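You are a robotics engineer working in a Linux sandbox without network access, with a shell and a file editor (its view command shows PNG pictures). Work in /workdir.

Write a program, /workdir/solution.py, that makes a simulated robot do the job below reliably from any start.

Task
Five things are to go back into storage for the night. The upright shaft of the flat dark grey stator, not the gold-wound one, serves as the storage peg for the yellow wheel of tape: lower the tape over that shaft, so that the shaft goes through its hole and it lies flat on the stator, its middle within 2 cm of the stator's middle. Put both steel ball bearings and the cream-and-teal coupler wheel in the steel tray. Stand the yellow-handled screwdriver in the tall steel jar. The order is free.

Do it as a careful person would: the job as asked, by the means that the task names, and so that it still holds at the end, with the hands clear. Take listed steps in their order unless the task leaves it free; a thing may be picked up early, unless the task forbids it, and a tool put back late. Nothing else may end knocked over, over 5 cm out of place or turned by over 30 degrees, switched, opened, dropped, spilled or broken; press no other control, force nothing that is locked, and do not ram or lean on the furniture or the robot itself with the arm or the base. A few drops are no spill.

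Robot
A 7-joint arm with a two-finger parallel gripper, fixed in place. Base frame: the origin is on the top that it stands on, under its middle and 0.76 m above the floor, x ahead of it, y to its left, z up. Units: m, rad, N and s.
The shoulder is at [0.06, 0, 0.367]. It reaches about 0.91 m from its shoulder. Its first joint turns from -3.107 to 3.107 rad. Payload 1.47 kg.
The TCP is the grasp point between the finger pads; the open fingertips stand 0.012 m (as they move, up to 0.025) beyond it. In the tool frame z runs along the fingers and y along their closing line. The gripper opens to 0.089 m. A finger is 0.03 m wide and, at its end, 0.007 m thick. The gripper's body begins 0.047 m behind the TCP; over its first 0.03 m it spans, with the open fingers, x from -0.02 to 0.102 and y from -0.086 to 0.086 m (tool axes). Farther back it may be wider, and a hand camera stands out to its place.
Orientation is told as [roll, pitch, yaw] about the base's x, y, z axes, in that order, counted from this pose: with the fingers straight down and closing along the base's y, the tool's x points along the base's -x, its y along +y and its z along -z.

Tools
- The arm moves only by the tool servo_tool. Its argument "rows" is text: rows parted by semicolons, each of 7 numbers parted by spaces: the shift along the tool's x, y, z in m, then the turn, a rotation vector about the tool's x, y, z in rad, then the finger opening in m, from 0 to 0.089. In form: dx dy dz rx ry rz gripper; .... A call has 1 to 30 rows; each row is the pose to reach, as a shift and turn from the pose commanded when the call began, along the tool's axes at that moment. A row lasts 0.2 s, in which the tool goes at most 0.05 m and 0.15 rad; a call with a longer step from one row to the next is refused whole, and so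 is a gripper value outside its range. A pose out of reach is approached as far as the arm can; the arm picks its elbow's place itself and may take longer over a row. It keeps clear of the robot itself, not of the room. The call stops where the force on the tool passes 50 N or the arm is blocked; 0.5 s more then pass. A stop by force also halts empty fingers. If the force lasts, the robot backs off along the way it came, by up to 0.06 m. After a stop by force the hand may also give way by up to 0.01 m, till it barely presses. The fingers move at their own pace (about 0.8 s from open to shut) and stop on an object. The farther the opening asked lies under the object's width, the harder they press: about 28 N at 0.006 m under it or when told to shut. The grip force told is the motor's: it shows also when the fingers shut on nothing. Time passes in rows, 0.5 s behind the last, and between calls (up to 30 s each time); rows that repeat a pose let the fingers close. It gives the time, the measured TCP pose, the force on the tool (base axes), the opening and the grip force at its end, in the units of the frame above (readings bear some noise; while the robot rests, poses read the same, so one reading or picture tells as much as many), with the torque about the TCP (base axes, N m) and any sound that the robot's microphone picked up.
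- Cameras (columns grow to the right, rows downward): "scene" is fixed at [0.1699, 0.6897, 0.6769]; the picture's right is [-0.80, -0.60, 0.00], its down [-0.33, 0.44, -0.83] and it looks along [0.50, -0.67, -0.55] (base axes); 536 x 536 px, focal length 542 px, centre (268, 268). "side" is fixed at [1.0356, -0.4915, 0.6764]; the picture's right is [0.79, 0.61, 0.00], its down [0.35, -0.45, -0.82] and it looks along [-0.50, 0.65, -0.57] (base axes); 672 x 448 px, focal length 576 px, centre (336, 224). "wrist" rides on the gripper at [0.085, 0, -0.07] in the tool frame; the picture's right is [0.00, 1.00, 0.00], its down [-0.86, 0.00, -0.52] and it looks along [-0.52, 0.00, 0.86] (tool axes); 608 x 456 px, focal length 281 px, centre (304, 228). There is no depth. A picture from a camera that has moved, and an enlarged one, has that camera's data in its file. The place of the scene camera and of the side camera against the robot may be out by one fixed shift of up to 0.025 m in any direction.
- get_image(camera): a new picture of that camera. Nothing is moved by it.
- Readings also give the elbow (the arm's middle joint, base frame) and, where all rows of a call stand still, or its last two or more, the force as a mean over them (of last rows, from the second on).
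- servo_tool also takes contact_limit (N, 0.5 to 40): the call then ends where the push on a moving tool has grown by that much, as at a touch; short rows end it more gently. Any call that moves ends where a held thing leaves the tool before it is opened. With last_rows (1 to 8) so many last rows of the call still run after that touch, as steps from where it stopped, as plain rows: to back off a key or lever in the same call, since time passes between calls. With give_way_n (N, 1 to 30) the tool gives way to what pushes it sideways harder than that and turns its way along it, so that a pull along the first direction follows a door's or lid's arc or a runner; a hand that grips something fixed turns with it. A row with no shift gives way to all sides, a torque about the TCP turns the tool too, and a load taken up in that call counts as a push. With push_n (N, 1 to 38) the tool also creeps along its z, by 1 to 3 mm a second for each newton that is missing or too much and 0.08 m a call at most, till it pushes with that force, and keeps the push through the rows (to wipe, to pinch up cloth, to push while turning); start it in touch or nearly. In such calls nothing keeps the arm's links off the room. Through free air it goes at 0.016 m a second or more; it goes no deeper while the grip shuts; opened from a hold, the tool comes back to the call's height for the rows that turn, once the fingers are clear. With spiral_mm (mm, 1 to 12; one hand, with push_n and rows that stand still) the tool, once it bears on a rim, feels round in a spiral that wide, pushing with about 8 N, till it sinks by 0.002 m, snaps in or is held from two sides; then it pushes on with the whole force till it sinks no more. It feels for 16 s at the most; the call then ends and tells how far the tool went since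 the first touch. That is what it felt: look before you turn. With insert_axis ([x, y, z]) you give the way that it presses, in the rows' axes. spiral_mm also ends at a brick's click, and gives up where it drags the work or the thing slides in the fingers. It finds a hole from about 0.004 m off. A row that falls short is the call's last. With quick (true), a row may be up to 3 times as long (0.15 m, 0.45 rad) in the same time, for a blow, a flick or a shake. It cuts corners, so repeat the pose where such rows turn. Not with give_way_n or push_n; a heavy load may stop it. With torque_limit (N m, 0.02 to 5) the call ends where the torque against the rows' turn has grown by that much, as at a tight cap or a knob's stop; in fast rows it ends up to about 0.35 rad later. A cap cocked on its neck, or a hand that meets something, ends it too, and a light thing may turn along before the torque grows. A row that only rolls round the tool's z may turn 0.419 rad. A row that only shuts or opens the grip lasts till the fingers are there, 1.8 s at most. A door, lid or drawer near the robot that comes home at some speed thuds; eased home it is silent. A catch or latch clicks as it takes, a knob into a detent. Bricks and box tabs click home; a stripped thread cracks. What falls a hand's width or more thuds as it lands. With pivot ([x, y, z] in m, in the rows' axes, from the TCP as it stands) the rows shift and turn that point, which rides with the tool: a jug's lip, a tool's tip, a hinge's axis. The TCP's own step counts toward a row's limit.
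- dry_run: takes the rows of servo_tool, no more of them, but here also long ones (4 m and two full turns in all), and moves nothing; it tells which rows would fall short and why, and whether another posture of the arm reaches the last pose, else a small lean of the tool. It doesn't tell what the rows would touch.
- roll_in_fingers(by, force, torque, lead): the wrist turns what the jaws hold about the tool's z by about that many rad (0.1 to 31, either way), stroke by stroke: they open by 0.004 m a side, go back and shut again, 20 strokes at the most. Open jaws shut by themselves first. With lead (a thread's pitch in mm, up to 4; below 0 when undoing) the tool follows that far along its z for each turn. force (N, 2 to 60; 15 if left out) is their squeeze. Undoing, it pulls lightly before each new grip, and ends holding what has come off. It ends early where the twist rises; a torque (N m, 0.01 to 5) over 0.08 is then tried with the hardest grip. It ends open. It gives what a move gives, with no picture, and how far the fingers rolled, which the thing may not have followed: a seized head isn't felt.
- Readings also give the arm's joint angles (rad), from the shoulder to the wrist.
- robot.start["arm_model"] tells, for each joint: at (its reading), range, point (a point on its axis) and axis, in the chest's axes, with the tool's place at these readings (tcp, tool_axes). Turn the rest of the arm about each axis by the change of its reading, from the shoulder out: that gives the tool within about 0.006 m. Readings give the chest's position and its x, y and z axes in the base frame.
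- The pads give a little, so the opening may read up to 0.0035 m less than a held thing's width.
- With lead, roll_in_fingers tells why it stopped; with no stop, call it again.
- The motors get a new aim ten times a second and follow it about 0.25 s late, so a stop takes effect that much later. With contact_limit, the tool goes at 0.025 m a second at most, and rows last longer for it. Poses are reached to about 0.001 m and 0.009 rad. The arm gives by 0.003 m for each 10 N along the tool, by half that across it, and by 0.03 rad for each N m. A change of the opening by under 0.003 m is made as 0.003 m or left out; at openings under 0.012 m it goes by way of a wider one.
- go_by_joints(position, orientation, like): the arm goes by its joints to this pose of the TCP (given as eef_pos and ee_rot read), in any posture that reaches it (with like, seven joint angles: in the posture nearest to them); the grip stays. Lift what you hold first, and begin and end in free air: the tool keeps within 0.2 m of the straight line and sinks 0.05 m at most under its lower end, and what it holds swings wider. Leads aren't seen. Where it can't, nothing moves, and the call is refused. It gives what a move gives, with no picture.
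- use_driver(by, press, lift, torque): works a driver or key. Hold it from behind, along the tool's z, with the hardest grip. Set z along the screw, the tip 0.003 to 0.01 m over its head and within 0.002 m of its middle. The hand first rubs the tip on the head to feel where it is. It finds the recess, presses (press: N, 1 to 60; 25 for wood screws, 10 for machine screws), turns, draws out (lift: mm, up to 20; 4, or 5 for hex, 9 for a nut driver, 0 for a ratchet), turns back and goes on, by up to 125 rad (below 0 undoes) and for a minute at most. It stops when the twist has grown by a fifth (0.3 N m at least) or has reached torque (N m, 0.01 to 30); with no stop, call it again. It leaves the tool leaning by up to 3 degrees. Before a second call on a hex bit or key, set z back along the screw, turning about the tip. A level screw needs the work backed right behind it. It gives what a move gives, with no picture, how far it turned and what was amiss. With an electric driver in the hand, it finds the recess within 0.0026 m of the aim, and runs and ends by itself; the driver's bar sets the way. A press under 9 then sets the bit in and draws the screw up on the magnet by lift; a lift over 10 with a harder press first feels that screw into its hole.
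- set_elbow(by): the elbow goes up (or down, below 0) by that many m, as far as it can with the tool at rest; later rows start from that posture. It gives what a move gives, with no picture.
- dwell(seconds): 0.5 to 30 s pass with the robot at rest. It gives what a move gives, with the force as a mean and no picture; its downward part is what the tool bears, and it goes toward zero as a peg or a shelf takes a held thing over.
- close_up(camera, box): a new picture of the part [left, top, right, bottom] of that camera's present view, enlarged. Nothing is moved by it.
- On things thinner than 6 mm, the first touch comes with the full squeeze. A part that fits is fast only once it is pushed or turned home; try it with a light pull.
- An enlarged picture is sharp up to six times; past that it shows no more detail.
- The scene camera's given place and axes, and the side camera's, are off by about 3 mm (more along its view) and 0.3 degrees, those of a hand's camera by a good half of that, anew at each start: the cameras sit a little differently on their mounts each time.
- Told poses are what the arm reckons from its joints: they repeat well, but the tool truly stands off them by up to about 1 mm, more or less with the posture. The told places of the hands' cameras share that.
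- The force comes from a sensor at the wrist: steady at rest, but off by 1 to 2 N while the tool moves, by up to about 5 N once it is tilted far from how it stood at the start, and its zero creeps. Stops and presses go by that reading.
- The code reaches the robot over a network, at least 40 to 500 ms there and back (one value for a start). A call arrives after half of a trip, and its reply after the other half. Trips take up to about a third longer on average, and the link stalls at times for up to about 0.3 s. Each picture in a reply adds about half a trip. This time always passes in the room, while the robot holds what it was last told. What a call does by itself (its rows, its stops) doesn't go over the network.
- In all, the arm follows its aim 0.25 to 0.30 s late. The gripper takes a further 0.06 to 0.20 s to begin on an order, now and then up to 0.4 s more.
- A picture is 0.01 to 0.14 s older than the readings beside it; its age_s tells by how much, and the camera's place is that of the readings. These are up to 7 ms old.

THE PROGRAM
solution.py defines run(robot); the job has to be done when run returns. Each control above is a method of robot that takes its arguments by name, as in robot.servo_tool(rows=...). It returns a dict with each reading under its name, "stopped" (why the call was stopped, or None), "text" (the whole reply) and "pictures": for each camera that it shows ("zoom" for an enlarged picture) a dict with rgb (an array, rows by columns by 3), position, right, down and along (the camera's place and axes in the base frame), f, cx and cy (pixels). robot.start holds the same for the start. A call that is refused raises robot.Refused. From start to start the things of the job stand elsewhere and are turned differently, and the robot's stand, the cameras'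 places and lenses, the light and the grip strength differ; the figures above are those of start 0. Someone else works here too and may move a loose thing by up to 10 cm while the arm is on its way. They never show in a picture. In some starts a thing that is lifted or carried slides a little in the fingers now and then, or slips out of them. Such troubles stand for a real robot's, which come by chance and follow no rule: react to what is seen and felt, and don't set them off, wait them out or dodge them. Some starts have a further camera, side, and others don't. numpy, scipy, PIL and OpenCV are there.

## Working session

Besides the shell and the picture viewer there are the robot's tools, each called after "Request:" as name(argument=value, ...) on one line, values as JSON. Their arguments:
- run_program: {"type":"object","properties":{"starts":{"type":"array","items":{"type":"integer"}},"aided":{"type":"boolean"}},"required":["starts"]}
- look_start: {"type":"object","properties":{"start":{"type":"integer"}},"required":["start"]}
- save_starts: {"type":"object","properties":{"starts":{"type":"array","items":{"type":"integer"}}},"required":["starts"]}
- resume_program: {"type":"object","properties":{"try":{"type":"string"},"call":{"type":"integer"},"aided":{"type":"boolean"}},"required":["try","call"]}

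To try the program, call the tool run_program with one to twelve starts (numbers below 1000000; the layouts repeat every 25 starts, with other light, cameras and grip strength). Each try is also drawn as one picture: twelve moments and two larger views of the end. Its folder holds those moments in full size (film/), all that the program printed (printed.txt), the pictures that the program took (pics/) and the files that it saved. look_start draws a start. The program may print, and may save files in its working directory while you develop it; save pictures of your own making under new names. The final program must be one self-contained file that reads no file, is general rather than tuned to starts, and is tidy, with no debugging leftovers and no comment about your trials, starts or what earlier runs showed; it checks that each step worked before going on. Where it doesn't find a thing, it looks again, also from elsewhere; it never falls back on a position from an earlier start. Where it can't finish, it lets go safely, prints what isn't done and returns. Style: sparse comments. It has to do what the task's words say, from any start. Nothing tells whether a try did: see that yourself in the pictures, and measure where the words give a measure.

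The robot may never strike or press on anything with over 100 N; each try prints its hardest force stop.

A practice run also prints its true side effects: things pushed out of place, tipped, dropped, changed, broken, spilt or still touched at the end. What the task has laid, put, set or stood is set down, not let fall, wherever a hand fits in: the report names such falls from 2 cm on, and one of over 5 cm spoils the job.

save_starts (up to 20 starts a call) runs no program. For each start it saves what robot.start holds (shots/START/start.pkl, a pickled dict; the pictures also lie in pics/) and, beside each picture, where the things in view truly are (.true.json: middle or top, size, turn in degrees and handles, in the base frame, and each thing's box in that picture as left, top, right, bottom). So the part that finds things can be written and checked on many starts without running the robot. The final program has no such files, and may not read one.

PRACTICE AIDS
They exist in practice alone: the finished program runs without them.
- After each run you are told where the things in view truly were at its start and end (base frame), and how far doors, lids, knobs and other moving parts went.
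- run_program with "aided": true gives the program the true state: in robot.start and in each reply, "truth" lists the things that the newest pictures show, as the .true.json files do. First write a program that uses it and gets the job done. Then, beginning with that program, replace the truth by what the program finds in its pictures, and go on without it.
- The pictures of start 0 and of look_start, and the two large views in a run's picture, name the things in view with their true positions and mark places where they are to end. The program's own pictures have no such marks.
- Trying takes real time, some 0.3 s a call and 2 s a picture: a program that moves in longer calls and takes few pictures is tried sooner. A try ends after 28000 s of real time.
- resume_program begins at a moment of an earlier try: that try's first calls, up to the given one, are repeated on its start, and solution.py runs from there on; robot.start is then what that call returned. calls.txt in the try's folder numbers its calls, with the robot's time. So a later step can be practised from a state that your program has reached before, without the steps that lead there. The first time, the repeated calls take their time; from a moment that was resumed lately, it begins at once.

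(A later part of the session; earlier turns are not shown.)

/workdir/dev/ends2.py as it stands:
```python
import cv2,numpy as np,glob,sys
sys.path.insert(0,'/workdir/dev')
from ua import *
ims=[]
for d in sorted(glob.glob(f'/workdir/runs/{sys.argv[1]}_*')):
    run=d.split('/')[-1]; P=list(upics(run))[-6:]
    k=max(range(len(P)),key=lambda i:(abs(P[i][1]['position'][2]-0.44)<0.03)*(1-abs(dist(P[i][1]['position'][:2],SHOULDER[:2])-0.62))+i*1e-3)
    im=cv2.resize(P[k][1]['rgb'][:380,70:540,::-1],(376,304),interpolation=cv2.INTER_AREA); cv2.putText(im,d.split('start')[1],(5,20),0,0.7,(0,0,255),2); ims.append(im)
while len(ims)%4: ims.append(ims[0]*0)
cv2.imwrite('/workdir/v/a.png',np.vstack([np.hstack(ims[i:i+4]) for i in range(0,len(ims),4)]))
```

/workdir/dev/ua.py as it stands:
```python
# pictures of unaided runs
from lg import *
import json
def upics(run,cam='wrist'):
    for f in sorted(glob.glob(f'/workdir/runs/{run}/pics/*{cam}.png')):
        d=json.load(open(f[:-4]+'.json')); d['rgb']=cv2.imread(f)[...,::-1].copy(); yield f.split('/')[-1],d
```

View /workdir/v/a.png

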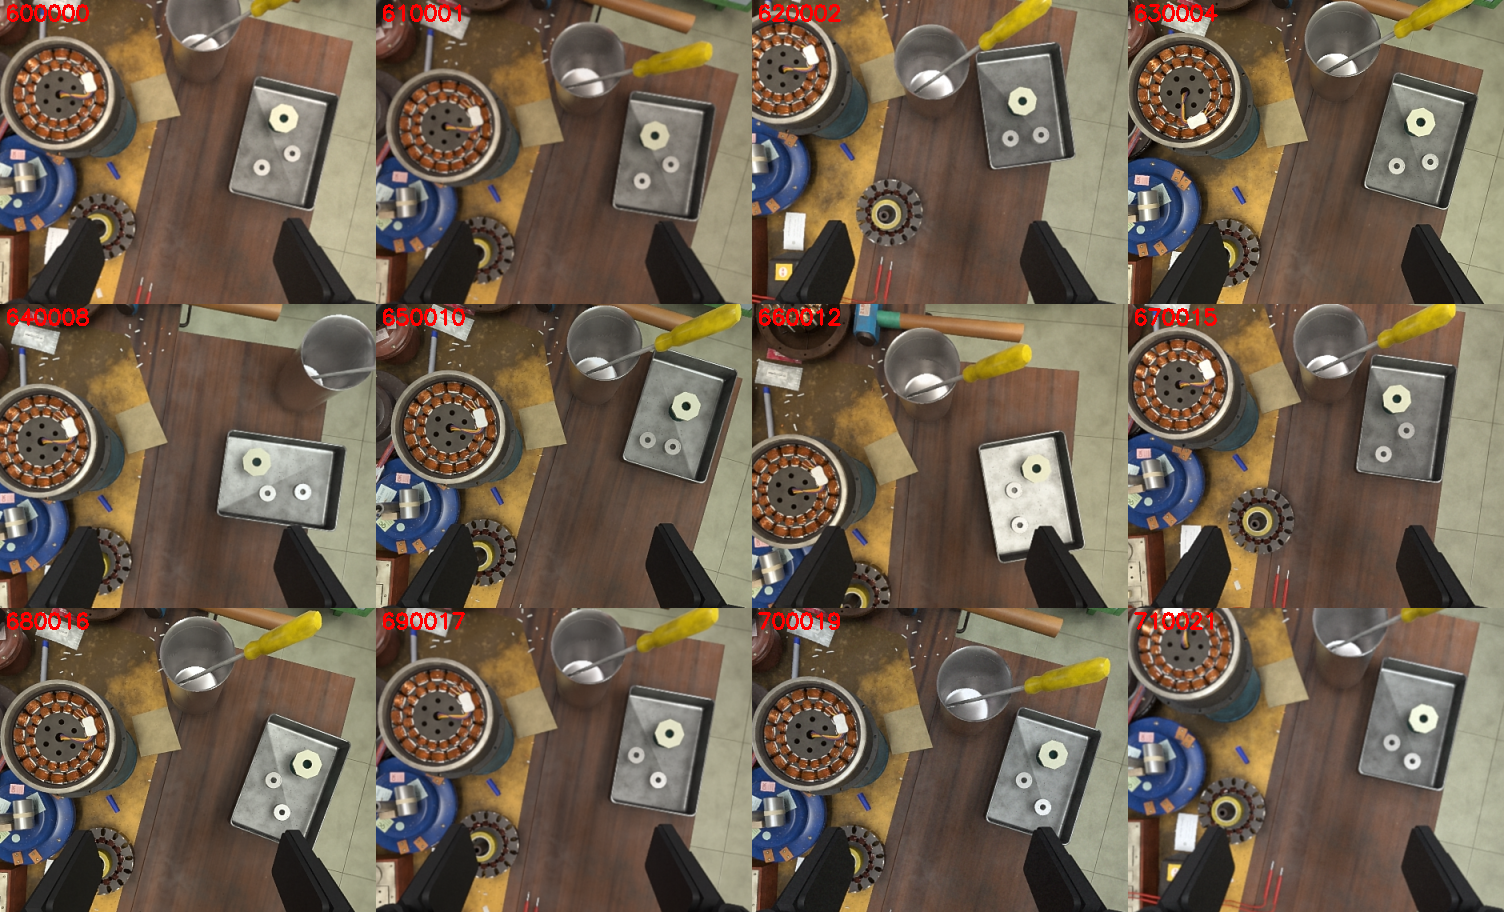

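Request:
run_program(starts=[800022,810024,820003,830007,840009,850014])

```text
start 800022: the program ran to its end; ended at 245 s after 111 calls; force stops 0; side effects: none; picture: runs/032_start800022/film.png
truly, at the start (base frame, m): insulating tape roll middle [0.619, 0.205, 0.009], turned -91.0 degrees; half-stripped stator middle [0.49, 0.284, 0.013], turned 8.0 degrees; ball bearing middle [0.549, 0.002, 0.005], turned -102.0 degrees; steel parts tray middle [0.72, -0.01, 0.018], turned 90.0 degrees; ball bearing middle [0.43, 0.11, 0.005], turned 0.0 degrees; mixer coupler middle [0.655, 0.115, 0.013], turned 101.0 degrees; yellow screwdriver middle [0.333, 0.036, 0.008], turned 70.0 degrees; steel mixer jar middle [0.849, 0.156, 0.061], turned -104.0 degrees; blue pipe stand middle [0.685, 0.338, 0.048], turned 0.0 degrees; stator shaft middle [0.49, 0.284, 0.046], slid to 0.0 (shut 0.0, open 0.01); test probe middle [0.366, 0.168, 0.003], turned 90.0 degrees; test probe middle [0.373, 0.188, 0.003], turned 90.0 degrees; test lead middle [0.319, 0.298, 0.03]; test lead middle [0.31, 0.288, 0.028]; split pin packet middle [0.4, 0.574, 0.278], turned 20.0 degrees
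truly, at the end (base frame, m): insulating tape roll middle [0.491, 0.287, 0.034], turned -91.0 degrees; half-stripped stator middle [0.49, 0.284, 0.013], turned 8.0 degrees; ball bearing middle [0.666, 0.007, 0.009], turned -104.0 degrees; steel parts tray middle [0.72, -0.01, 0.018], turned 90.0 degrees; ball bearing middle [0.717, -0.03, 0.009], turned -1.0 degrees; mixer coupler middle [0.765, 0.012, 0.017], turned 110.0 degrees; yellow screwdriver middle [0.845, 0.116, 0.113], turned 106.0 degrees; steel mixer jar middle [0.849, 0.156, 0.061], turned -104.0 degrees; blue pipe stand middle [0.685, 0.338, 0.048], turned 0.0 degrees; stator shaft middle [0.49, 0.284, 0.046], slid to -0.0 (shut 0.0, open 0.01); test probe middle [0.366, 0.168, 0.003], turned 90.0 degrees; test probe middle [0.373, 0.188, 0.003], turned 90.0 degrees; 128 mm rewound stator middle [0.685, 0.344, 0.131], turned 0.0 degrees; rotor shell middle [0.685, 0.344, 0.12], turned 0.0 degrees; test lead middle [0.319, 0.298, 0.03]; test lead middle [0.31, 0.288, 0.028]
truly, parts that move: stator shaft slides from 0 (shut) to 10 (open) mm: 0 at the start, 0 to 0 on the way, -0 at the end; blue motor shaft turns from 0 (shut) to 360 (open) degrees: -0 at the start, -0 to -0 on the way, -0 at the end
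Setback with the screwdriver: stopped in row 6: the held thing left the tool; the commanded pose is now the measured one.

start 810024: the program ran to its end; ended at 223 s after 109 calls; force stops 0; side effects: none; picture: runs/032_start810024/film.png
truly, at the start (base frame, m): insulating tape roll middle [0.736, 0.126, 0.009], turned -46.0 degrees; half-stripped stator middle [0.59, 0.284, 0.013], turned 8.0 degrees; ball bearing middle [0.65, 0.019, 0.005], turned 2.0 degrees; steel parts tray middle [0.82, -0.01, 0.018], turned 90.0 degrees; ball bearing middle [0.662, 0.163, 0.005], turned 49.0 degrees; mixer coupler middle [0.621, -0.05, 0.013], turned 26.0 degrees; yellow screwdriver middle [0.433, 0.036, 0.008], turned 70.0 degrees; steel mixer jar middle [0.84, 0.148, 0.062], turned 0.0 degrees; blue pipe stand middle [0.832, 0.353, 0.049], turned 93.0 degrees
truly, at the end (base frame, m): insulating tape roll middle [0.59, 0.285, 0.034], turned -44.0 degrees; half-stripped stator middle [0.59, 0.284, 0.013], turned 8.0 degrees; ball bearing middle [0.757, 0.018, 0.009], turned -10.0 degrees; steel parts tray middle [0.82, -0.01, 0.018], turned 90.0 degrees; ball bearing middle [0.782, -0.032, 0.009], turned 50.0 degrees; mixer coupler middle [0.845, 0.002, 0.017], turned 23.0 degrees; yellow screwdriver middle [0.832, 0.106, 0.113], turned 79.0 degrees; steel mixer jar middle [0.84, 0.148, 0.062], turned 0.0 degrees; blue pipe stand middle [0.832, 0.353, 0.049], turned 93.0 degrees; 128 mm rewound stator middle [0.825, 0.353, 0.132], turned 93.0 degrees; blue motor shaft middle [0.649, 0.415, 0.077], turned to -0.0 degrees (shut 0.0, open 360.0); rotor shell middle [0.825, 0.353, 0.121], turned 93.0 degrees; stator shaft middle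 [0.59, 0.284, 0.046], slid to 0.0 (shut 0.0, open 0.01); 124 mm rewound stator middle [0.515, 0.576, 0.263], turned 0.0 degrees; split pin packet middle [0.5, 0.574, 0.278], turned 20.0 degrees; test bulb middle [0.51, 0.464, 0.1], turned 12.0 degrees
truly, parts that move: stator shaft slides from 0 (shut) to 10 (open) mm: 0 at the start, 0 to 0 on the way, 0 at the end; sound bar power key slides from 0 (shut) to 2 (open) mm: -0 at the start, -0 to -0 on the way, -0 at the end; blue motor shaft turns from 0 (shut) to 360 (open) degrees: -0 at the start, -0 to -0 on the way, -0 at the end

start 820003: the program ran to its end; ended at 249 s after 119 calls; force stops 0; side effects: none; picture: runs/032_start820003/film.png
truly, at the start (base frame, m): insulating tape roll middle [0.624, 0.155, 0.009], turned -84.0 degrees; half-stripped stator middle [0.49, 0.284, 0.013], turned 8.0 degrees; ball bearing middle [0.622, 0.234, 0.005], turned -167.0 degrees; steel parts tray middle [0.72, -0.01, 0.018], turned 90.0 degrees; ball bearing middle [0.498, 0.173, 0.005], turned 172.0 degrees; mixer coupler middle [0.561, 0.052, 0.013], turned 49.0 degrees; yellow screwdriver middle [0.333, 0.036, 0.008], turned 70.0 degrees; steel mixer jar middle [0.863, 0.151, 0.061], turned -160.0 degrees; blue pipe stand middle [0.685, 0.338, 0.048], turned 0.0 degrees; stator shaft middle [0.49, 0.284, 0.046], slid to 0.0 (shut 0.0, open 0.01); test bulb middle [0.41, 0.464, 0.1], turned 12.0 degrees; split pin packet middle [0.4, 0.574, 0.278], turned 20.0 degrees; test lead middle [0.319, 0.298, 0.03]; 124 mm rewound stator middle [0.415, 0.576, 0.263], turned 0.0 degrees; test lead middle [0.31, 0.288, 0.028]; 124 mm burnt stator middle [0.414, 0.576, 0.237], turned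 -17.0 degrees
truly, at the end (base frame, m): insulating tape roll middle [0.493, 0.285, 0.034], turned -22.0 degrees; half-stripped stator middle [0.49, 0.284, 0.013], turned 8.0 degrees; ball bearing middle [0.661, 0.017, 0.009], turned -170.0 degrees; steel parts tray middle [0.72, -0.01, 0.018], turned 90.0 degrees; ball bearing middle [0.704, -0.027, 0.009], turned 176.0 degrees; mixer coupler middle [0.764, 0.004, 0.017], turned 51.0 degrees; yellow screwdriver middle [0.856, 0.111, 0.113], turned 86.0 degrees; steel mixer jar middle [0.863, 0.151, 0.061], turned -160.0 degrees; blue pipe stand middle [0.685, 0.338, 0.048], turned 0.0 degrees; 128 mm rewound stator middle [0.685, 0.344, 0.131], turned 0.0 degrees; rotor shell middle [0.685, 0.344, 0.12], turned 0.0 degrees; blue motor shaft middle [0.549, 0.415, 0.077], turned to -0.0 degrees (shut 0.0, open 360.0); 124 mm rewound stator middle [0.415, 0.576, 0.263], turned 0.0 degrees; split pin packet middle [0.4, 0.574, 0.278], turned 20.0 degrees; stator shaft middle [0.49, 0.284, 0.046], slid to 0.0 (shut 0.0, open 0.01); brown motor shaft middle [0.666, 0.535, 0.08], turned to -0.0 degrees (shut 0.0, open 360.0)
truly, parts that move: stator shaft slides from 0 (shut) to 10 (open) mm: 0 at the start, 0 to 0 on the way, 0 at the end; blue motor shaft turns from 0 (shut) to 360 (open) degrees: -0 at the start, -0 to -0 on the way, -0 at the end; brown motor shaft turns from 0 (shut) to 360 (open) degrees: -0 at the start, -0 to -0 on the way, -0 at the end
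Setback with the tape: the fingers met something on their way down.

start 830007: the program ran to its end; ended at 206 s after 97 calls; force stops 0; side effects: none; picture: runs/032_start830007/film.png
truly, at the start (base frame, m): insulating tape roll middle [0.732, 0.211, 0.009], turned 163.0 degrees; half-stripped stator middle [0.591, 0.252, 0.013], turned 84.0 degrees; ball bearing middle [0.362, 0.213, 0.005], turned 148.0 degrees; steel parts tray middle [0.825, -0.041, 0.018], turned -94.0 degrees; ball bearing middle [0.633, -0.042, 0.005], turned 67.0 degrees; mixer coupler middle [0.727, 0.122, 0.013], turned -62.0 degrees; yellow screwdriver middle [0.433, 0.036, 0.008], turned 70.0 degrees; steel mixer jar middle [0.924, 0.165, 0.061], turned 66.0 degrees; blue pipe stand middle [0.86, 0.342, 0.049], turned 89.0 degrees
truly, at the end (base frame, m): insulating tape roll middle [0.591, 0.253, 0.034], turned 165.0 degrees; half-stripped stator middle [0.591, 0.252, 0.013], turned 84.0 degrees; ball bearing middle [0.773, -0.001, 0.009], turned -179.0 degrees; steel parts tray middle [0.825, -0.041, 0.018], turned -94.0 degrees; ball bearing middle [0.752, -0.055, 0.009], turned 68.0 degrees; mixer coupler middle [0.831, -0.049, 0.017], turned -53.0 degrees; yellow screwdriver middle [0.925, 0.126, 0.113], turned 132.0 degrees; steel mixer jar middle [0.925, 0.166, 0.061], turned 66.0 degrees; blue pipe stand middle [0.86, 0.342, 0.049], turned 89.0 degrees; 128 mm rewound stator middle [0.854, 0.343, 0.132], turned 89.0 degrees; rotor shell middle [0.854, 0.343, 0.121], turned 89.0 degrees; corrugated card pad middle [0.856, 0.246, 0.001], turned 0.0 degrees; marker cap middle [0.698, 0.291, 0.006], turned -45.0 degrees; stator shaft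 middle [0.591, 0.252, 0.046], slid to 0.0 (shut 0.0, open 0.01); blue motor shaft middle [0.649, 0.415, 0.077], turned to -0.0 degrees (shut 0.0, open 360.0); ceiling fan motor middle [0.642, 0.431, 0.028], turned 0.0 degrees
truly, parts that move: stator shaft slides from 0 (shut) to 10 (open) mm: 0 at the start, 0 to 0 on the way, 0 at the end; sound bar power key slides from 0 (shut) to 2 (open) mm: -0 at the start, -0 to -0 on the way, -0 at the end; blue motor shaft turns from 0 (shut) to 360 (open) degrees: -0 at the start, -0 to -0 on the way, -0 at the end

start 840009: the program ran to its end; ended at 232 s after 116 calls; force stops 0; side effects: none; picture: runs/032_start840009/film.png
truly, at the start (base frame, m): insulating tape roll middle [0.737, 0.161, 0.009], turned -102.0 degrees; half-stripped stator middle [0.59, 0.284, 0.013], turned 8.0 degrees; ball bearing middle [0.63, 0.013, 0.005], turned -24.0 degrees; steel parts tray middle [0.82, -0.01, 0.018], turned 90.0 degrees; ball bearing middle [0.33, 0.182, 0.005], turned -102.0 degrees; mixer coupler middle [0.636, -0.064, 0.013], turned 61.0 degrees; yellow screwdriver middle [0.433, 0.036, 0.008], turned 70.0 degrees; steel mixer jar middle [0.84, 0.148, 0.062], turned 0.0 degrees; blue pipe stand middle [0.785, 0.338, 0.048], turned 0.0 degrees; test probe middle [0.466, 0.168, 0.003], turned 90.0 degrees; test probe middle [0.473, 0.188, 0.003], turned 90.0 degrees; test lead middle [0.41, 0.288, 0.028]; test lead middle [0.419, 0.298, 0.03]; stator shaft middle [0.59, 0.284, 0.046], slid to 0.0 (shut 0.0, open 0.01); sound bar power key middle [0.323, 0.341, 0.05], slid to -0.0 (shut 0.0, open 0.002); charging cable middle [0.244, 0.256, 0.029]
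truly, at the end (base frame, m): insulating tape roll middle [0.587, 0.286, 0.034], turned -105.0 degrees; half-stripped stator middle [0.59, 0.284, 0.013], turned 8.0 degrees; ball bearing middle [0.752, -0.038, 0.009], turned -5.0 degrees; steel parts tray middle [0.82, -0.01, 0.018], turned 90.0 degrees; ball bearing middle [0.753, 0.011, 0.009], turned -133.0 degrees; mixer coupler middle [0.831, -0.033, 0.017], turned 65.0 degrees; yellow screwdriver middle [0.836, 0.106, 0.113], turned 36.0 degrees; steel mixer jar middle [0.84, 0.148, 0.062], turned 0.0 degrees; blue pipe stand middle [0.785, 0.338, 0.048], turned 0.0 degrees; test probe middle [0.466, 0.168, 0.003], turned 90.0 degrees; test probe middle [0.473, 0.188, 0.003], turned 90.0 degrees; stator shaft middle [0.59, 0.284, 0.046], slid to 0.0 (shut 0.0, open 0.01); test lead middle [0.41, 0.288, 0.028]; test lead middle [0.419, 0.298, 0.03]; slot paper offcut middle [0.341, 0.268, 0.0], its own corners [[0.33, 0.248, 0.0], [0.362, 0.276, 0.0], [0.351, 0.288, 0.0], [0.32, 0.26, 0.0]], 100% lying open; sound bar power key middle [0.323, 0.341, 0.05], slid to -0.0 (shut 0.0, open 0.002)
truly, parts that move: stator shaft slides from 0 (shut) to 10 (open) mm: 0 at the start, 0 to 0 on the way, 0 at the end; sound bar power key slides from 0 (shut) to 2 (open) mm: -0 at the start, -0 to -0 on the way, -0 at the end; blue motor shaft turns from 0 (shut) to 360 (open) degrees: -0 at the start, -0 to -0 on the way, -0 at the end
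Setback with a ball bearing: stopped in row 1: the held thing left the tool; the commanded pose is now the measured one.

start 850014: the program ran to its end; ended at 221 s after 113 calls; force stops 0; side effects: none; picture: runs/032_start850014/film.png
truly, at the start (base frame, m): insulating tape roll middle [0.613, 0.08, 0.009], turned 21.0 degrees; half-stripped stator middle [0.54, 0.284, 0.013], turned 8.0 degrees; ball bearing middle [0.582, 0.158, 0.005], turned 169.0 degrees; steel parts tray middle [0.77, -0.01, 0.018], turned 90.0 degrees; ball bearing middle [0.29, 0.151, 0.005], turned 55.0 degrees; mixer coupler middle [0.529, -0.085, 0.013], turned -81.0 degrees; yellow screwdriver middle [0.383, 0.036, 0.008], turned 70.0 degrees; steel mixer jar middle [0.761, 0.154, 0.062], turned 108.0 degrees; blue pipe stand middle [0.735, 0.338, 0.048], turned 0.0 degrees; 130 mm rewound stator middle [0.334, 0.58, 0.338], turned 0.0 degrees; 130 mm burnt stator middle [0.334, 0.58, 0.312], turned 46.0 degrees; 130 mm old stator middle [0.333, 0.581, 0.287], turned 10.0 degrees; 130 mm old stator middle [0.333, 0.58, 0.262], turned -133.0 degrees; 110 mm eight-pole stator middle [0.198, 0.563, 0.289], turned 0.0 degrees; split pin packet middle [0.45, 0.574, 0.278], turned 20.0 degrees; 110 mm old stator middle [0.198, 0.562, 0.262], turned 29.0 degrees
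truly, at the end (base frame, m): insulating tape roll middle [0.54, 0.285, 0.034], turned 20.0 degrees; half-stripped stator middle [0.54, 0.284, 0.013], turned 8.0 degrees; ball bearing middle [0.715, 0.019, 0.009], turned 165.0 degrees; steel parts tray middle [0.77, -0.01, 0.018], turned 90.0 degrees; ball bearing middle [0.745, -0.029, 0.009], turned 52.0 degrees; mixer coupler middle [0.812, 0.004, 0.017], turned -84.0 degrees; yellow screwdriver middle [0.756, 0.112, 0.114], turned 92.0 degrees; steel mixer jar middle [0.762, 0.154, 0.062], turned 108.0 degrees; blue pipe stand middle [0.735, 0.338, 0.048], turned 0.0 degrees; 128 mm rewound stator middle [0.735, 0.344, 0.131], turned 0.0 degrees; rotor shell middle [0.735, 0.344, 0.12], turned 0.0 degrees; blue motor shaft middle [0.599, 0.415, 0.077], turned to -0.0 degrees (shut 0.0, open 360.0); 124 mm rewound stator middle [0.465, 0.576, 0.263], turned 0.0 degrees; split pin packet middle [0.45, 0.574, 0.278], turned 20.0 degrees; stator shaft middle [0.54, 0.284, 0.046], slid to -0.0 (shut 0.0, open 0.01); 124 mm burnt stator middle [0.464, 0.576, 0.237], turned -17.0 degrees
truly, parts that move: stator shaft slides from 0 (shut) to 10 (open) mm: 0 at the start, 0 to 0 on the way, -0 at the end; blue motor shaft turns from 0 (shut) to 360 (open) degrees: -0 at the start, -0 to -0 on the way, -0 at the end
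```

```bash
cd /workdir; python3 dev/ends2.py 032; cmp solution.py runs/032_start850014/solution.py && cmp solution.py runs/030_start9084/solution.py && echo same; wc -l solution.py; awk 'length>120' solution.py | wc -l; grep -nE "say\(|open\(|truth|pickle|imwrite|imread|sleep|trial|start [0-9]|debug" solution.py; grep -n "print(" solution.py; echo; grep -H . runs/03[012]_*/printed.txt | sed 's#runs/03._start##;s#/printed.txt##' | cut -c1-110
```

```text
same
1243 solution.py
0
1228:                print(f"Setback with {NAMES[thing.kind]}: {trouble}.")
1239:        print(f"Stopped early: {trouble}.")
1243:        print(f"Not done: {NAMES[kind]} was not seen at its place at the {HOME[kind]}.")

20011:Setback with a ball bearing: it is not in the fingers.
452045:Setback with the screwdriver: stopped in row 7: the held thing left the tool; the commanded pose is now
773078:Setback with the coupler: it is not in the fingers.
904093:Setback with the tape: it is not in the fingers.
600000:Setback with a ball bearing: stopped in row 7: the held thing left the tool; the commanded pose is now 
620002:Setback with the screwdriver: stopped in row 5: the held thing left the tool; the commanded pose is now
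620002:Setback with the screwdriver: stopped in row 5: the held thing left the tool; the commanded pose is now
620002:Setback with the screwdriver: stopped in row 5: the held thing left the tool; the commanded pose is now
630004:Setback with the coupler: the fingers met something on their way down.
650010:Setback with a ball bearing: stopped in row 1: the held thing left the tool; the commanded pose is now 
670015:Setback with the coupler: it is not in the fingers.
680016:Setback with a ball bearing: it is not in the fingers.
700019:Setback with the tape: it is not in the fingers.
710021:Setback with a ball bearing: stopped in row 1: the held thing left the tool; the commanded pose is now 
800022:Setback with the screwdriver: stopped in row 6: the held thing left the tool; the commanded pose is now
820003:Setback with the tape: the fingers met something on their way down.
840009:Setback with a ball bearing: stopped in row 1: the held thing left the tool; the commanded pose is now 
```

View /workdir/v/a.png

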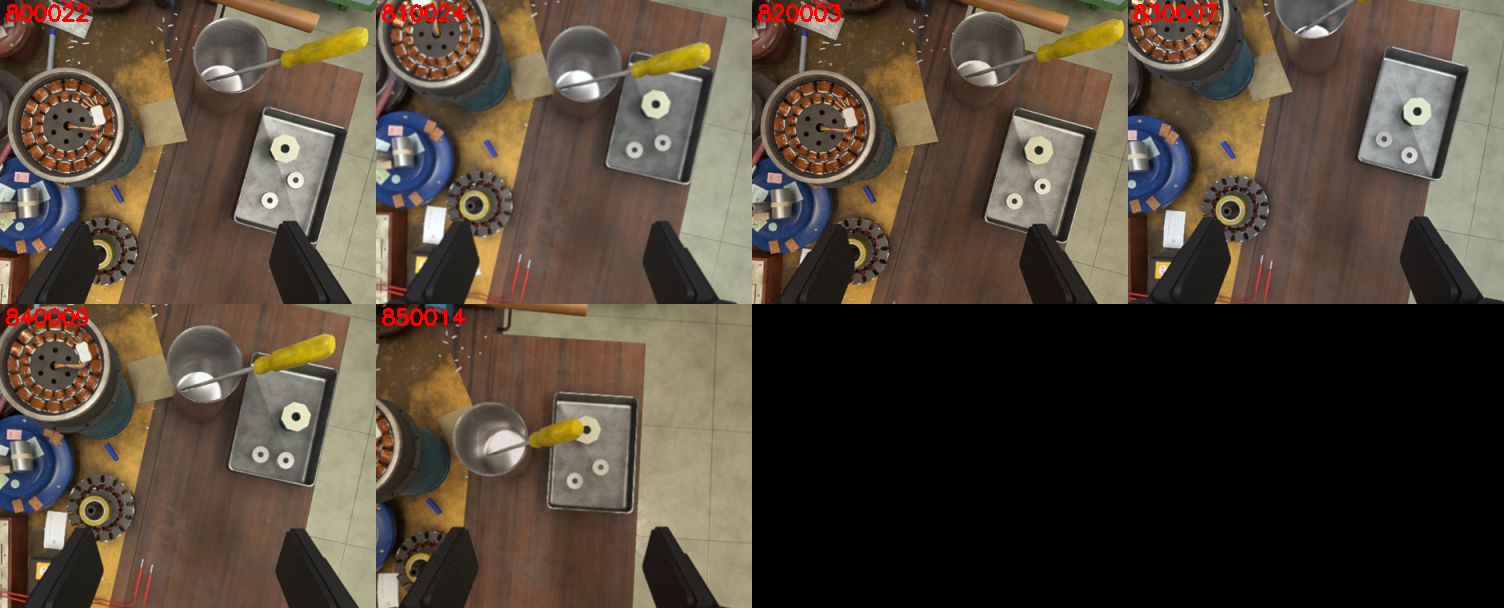

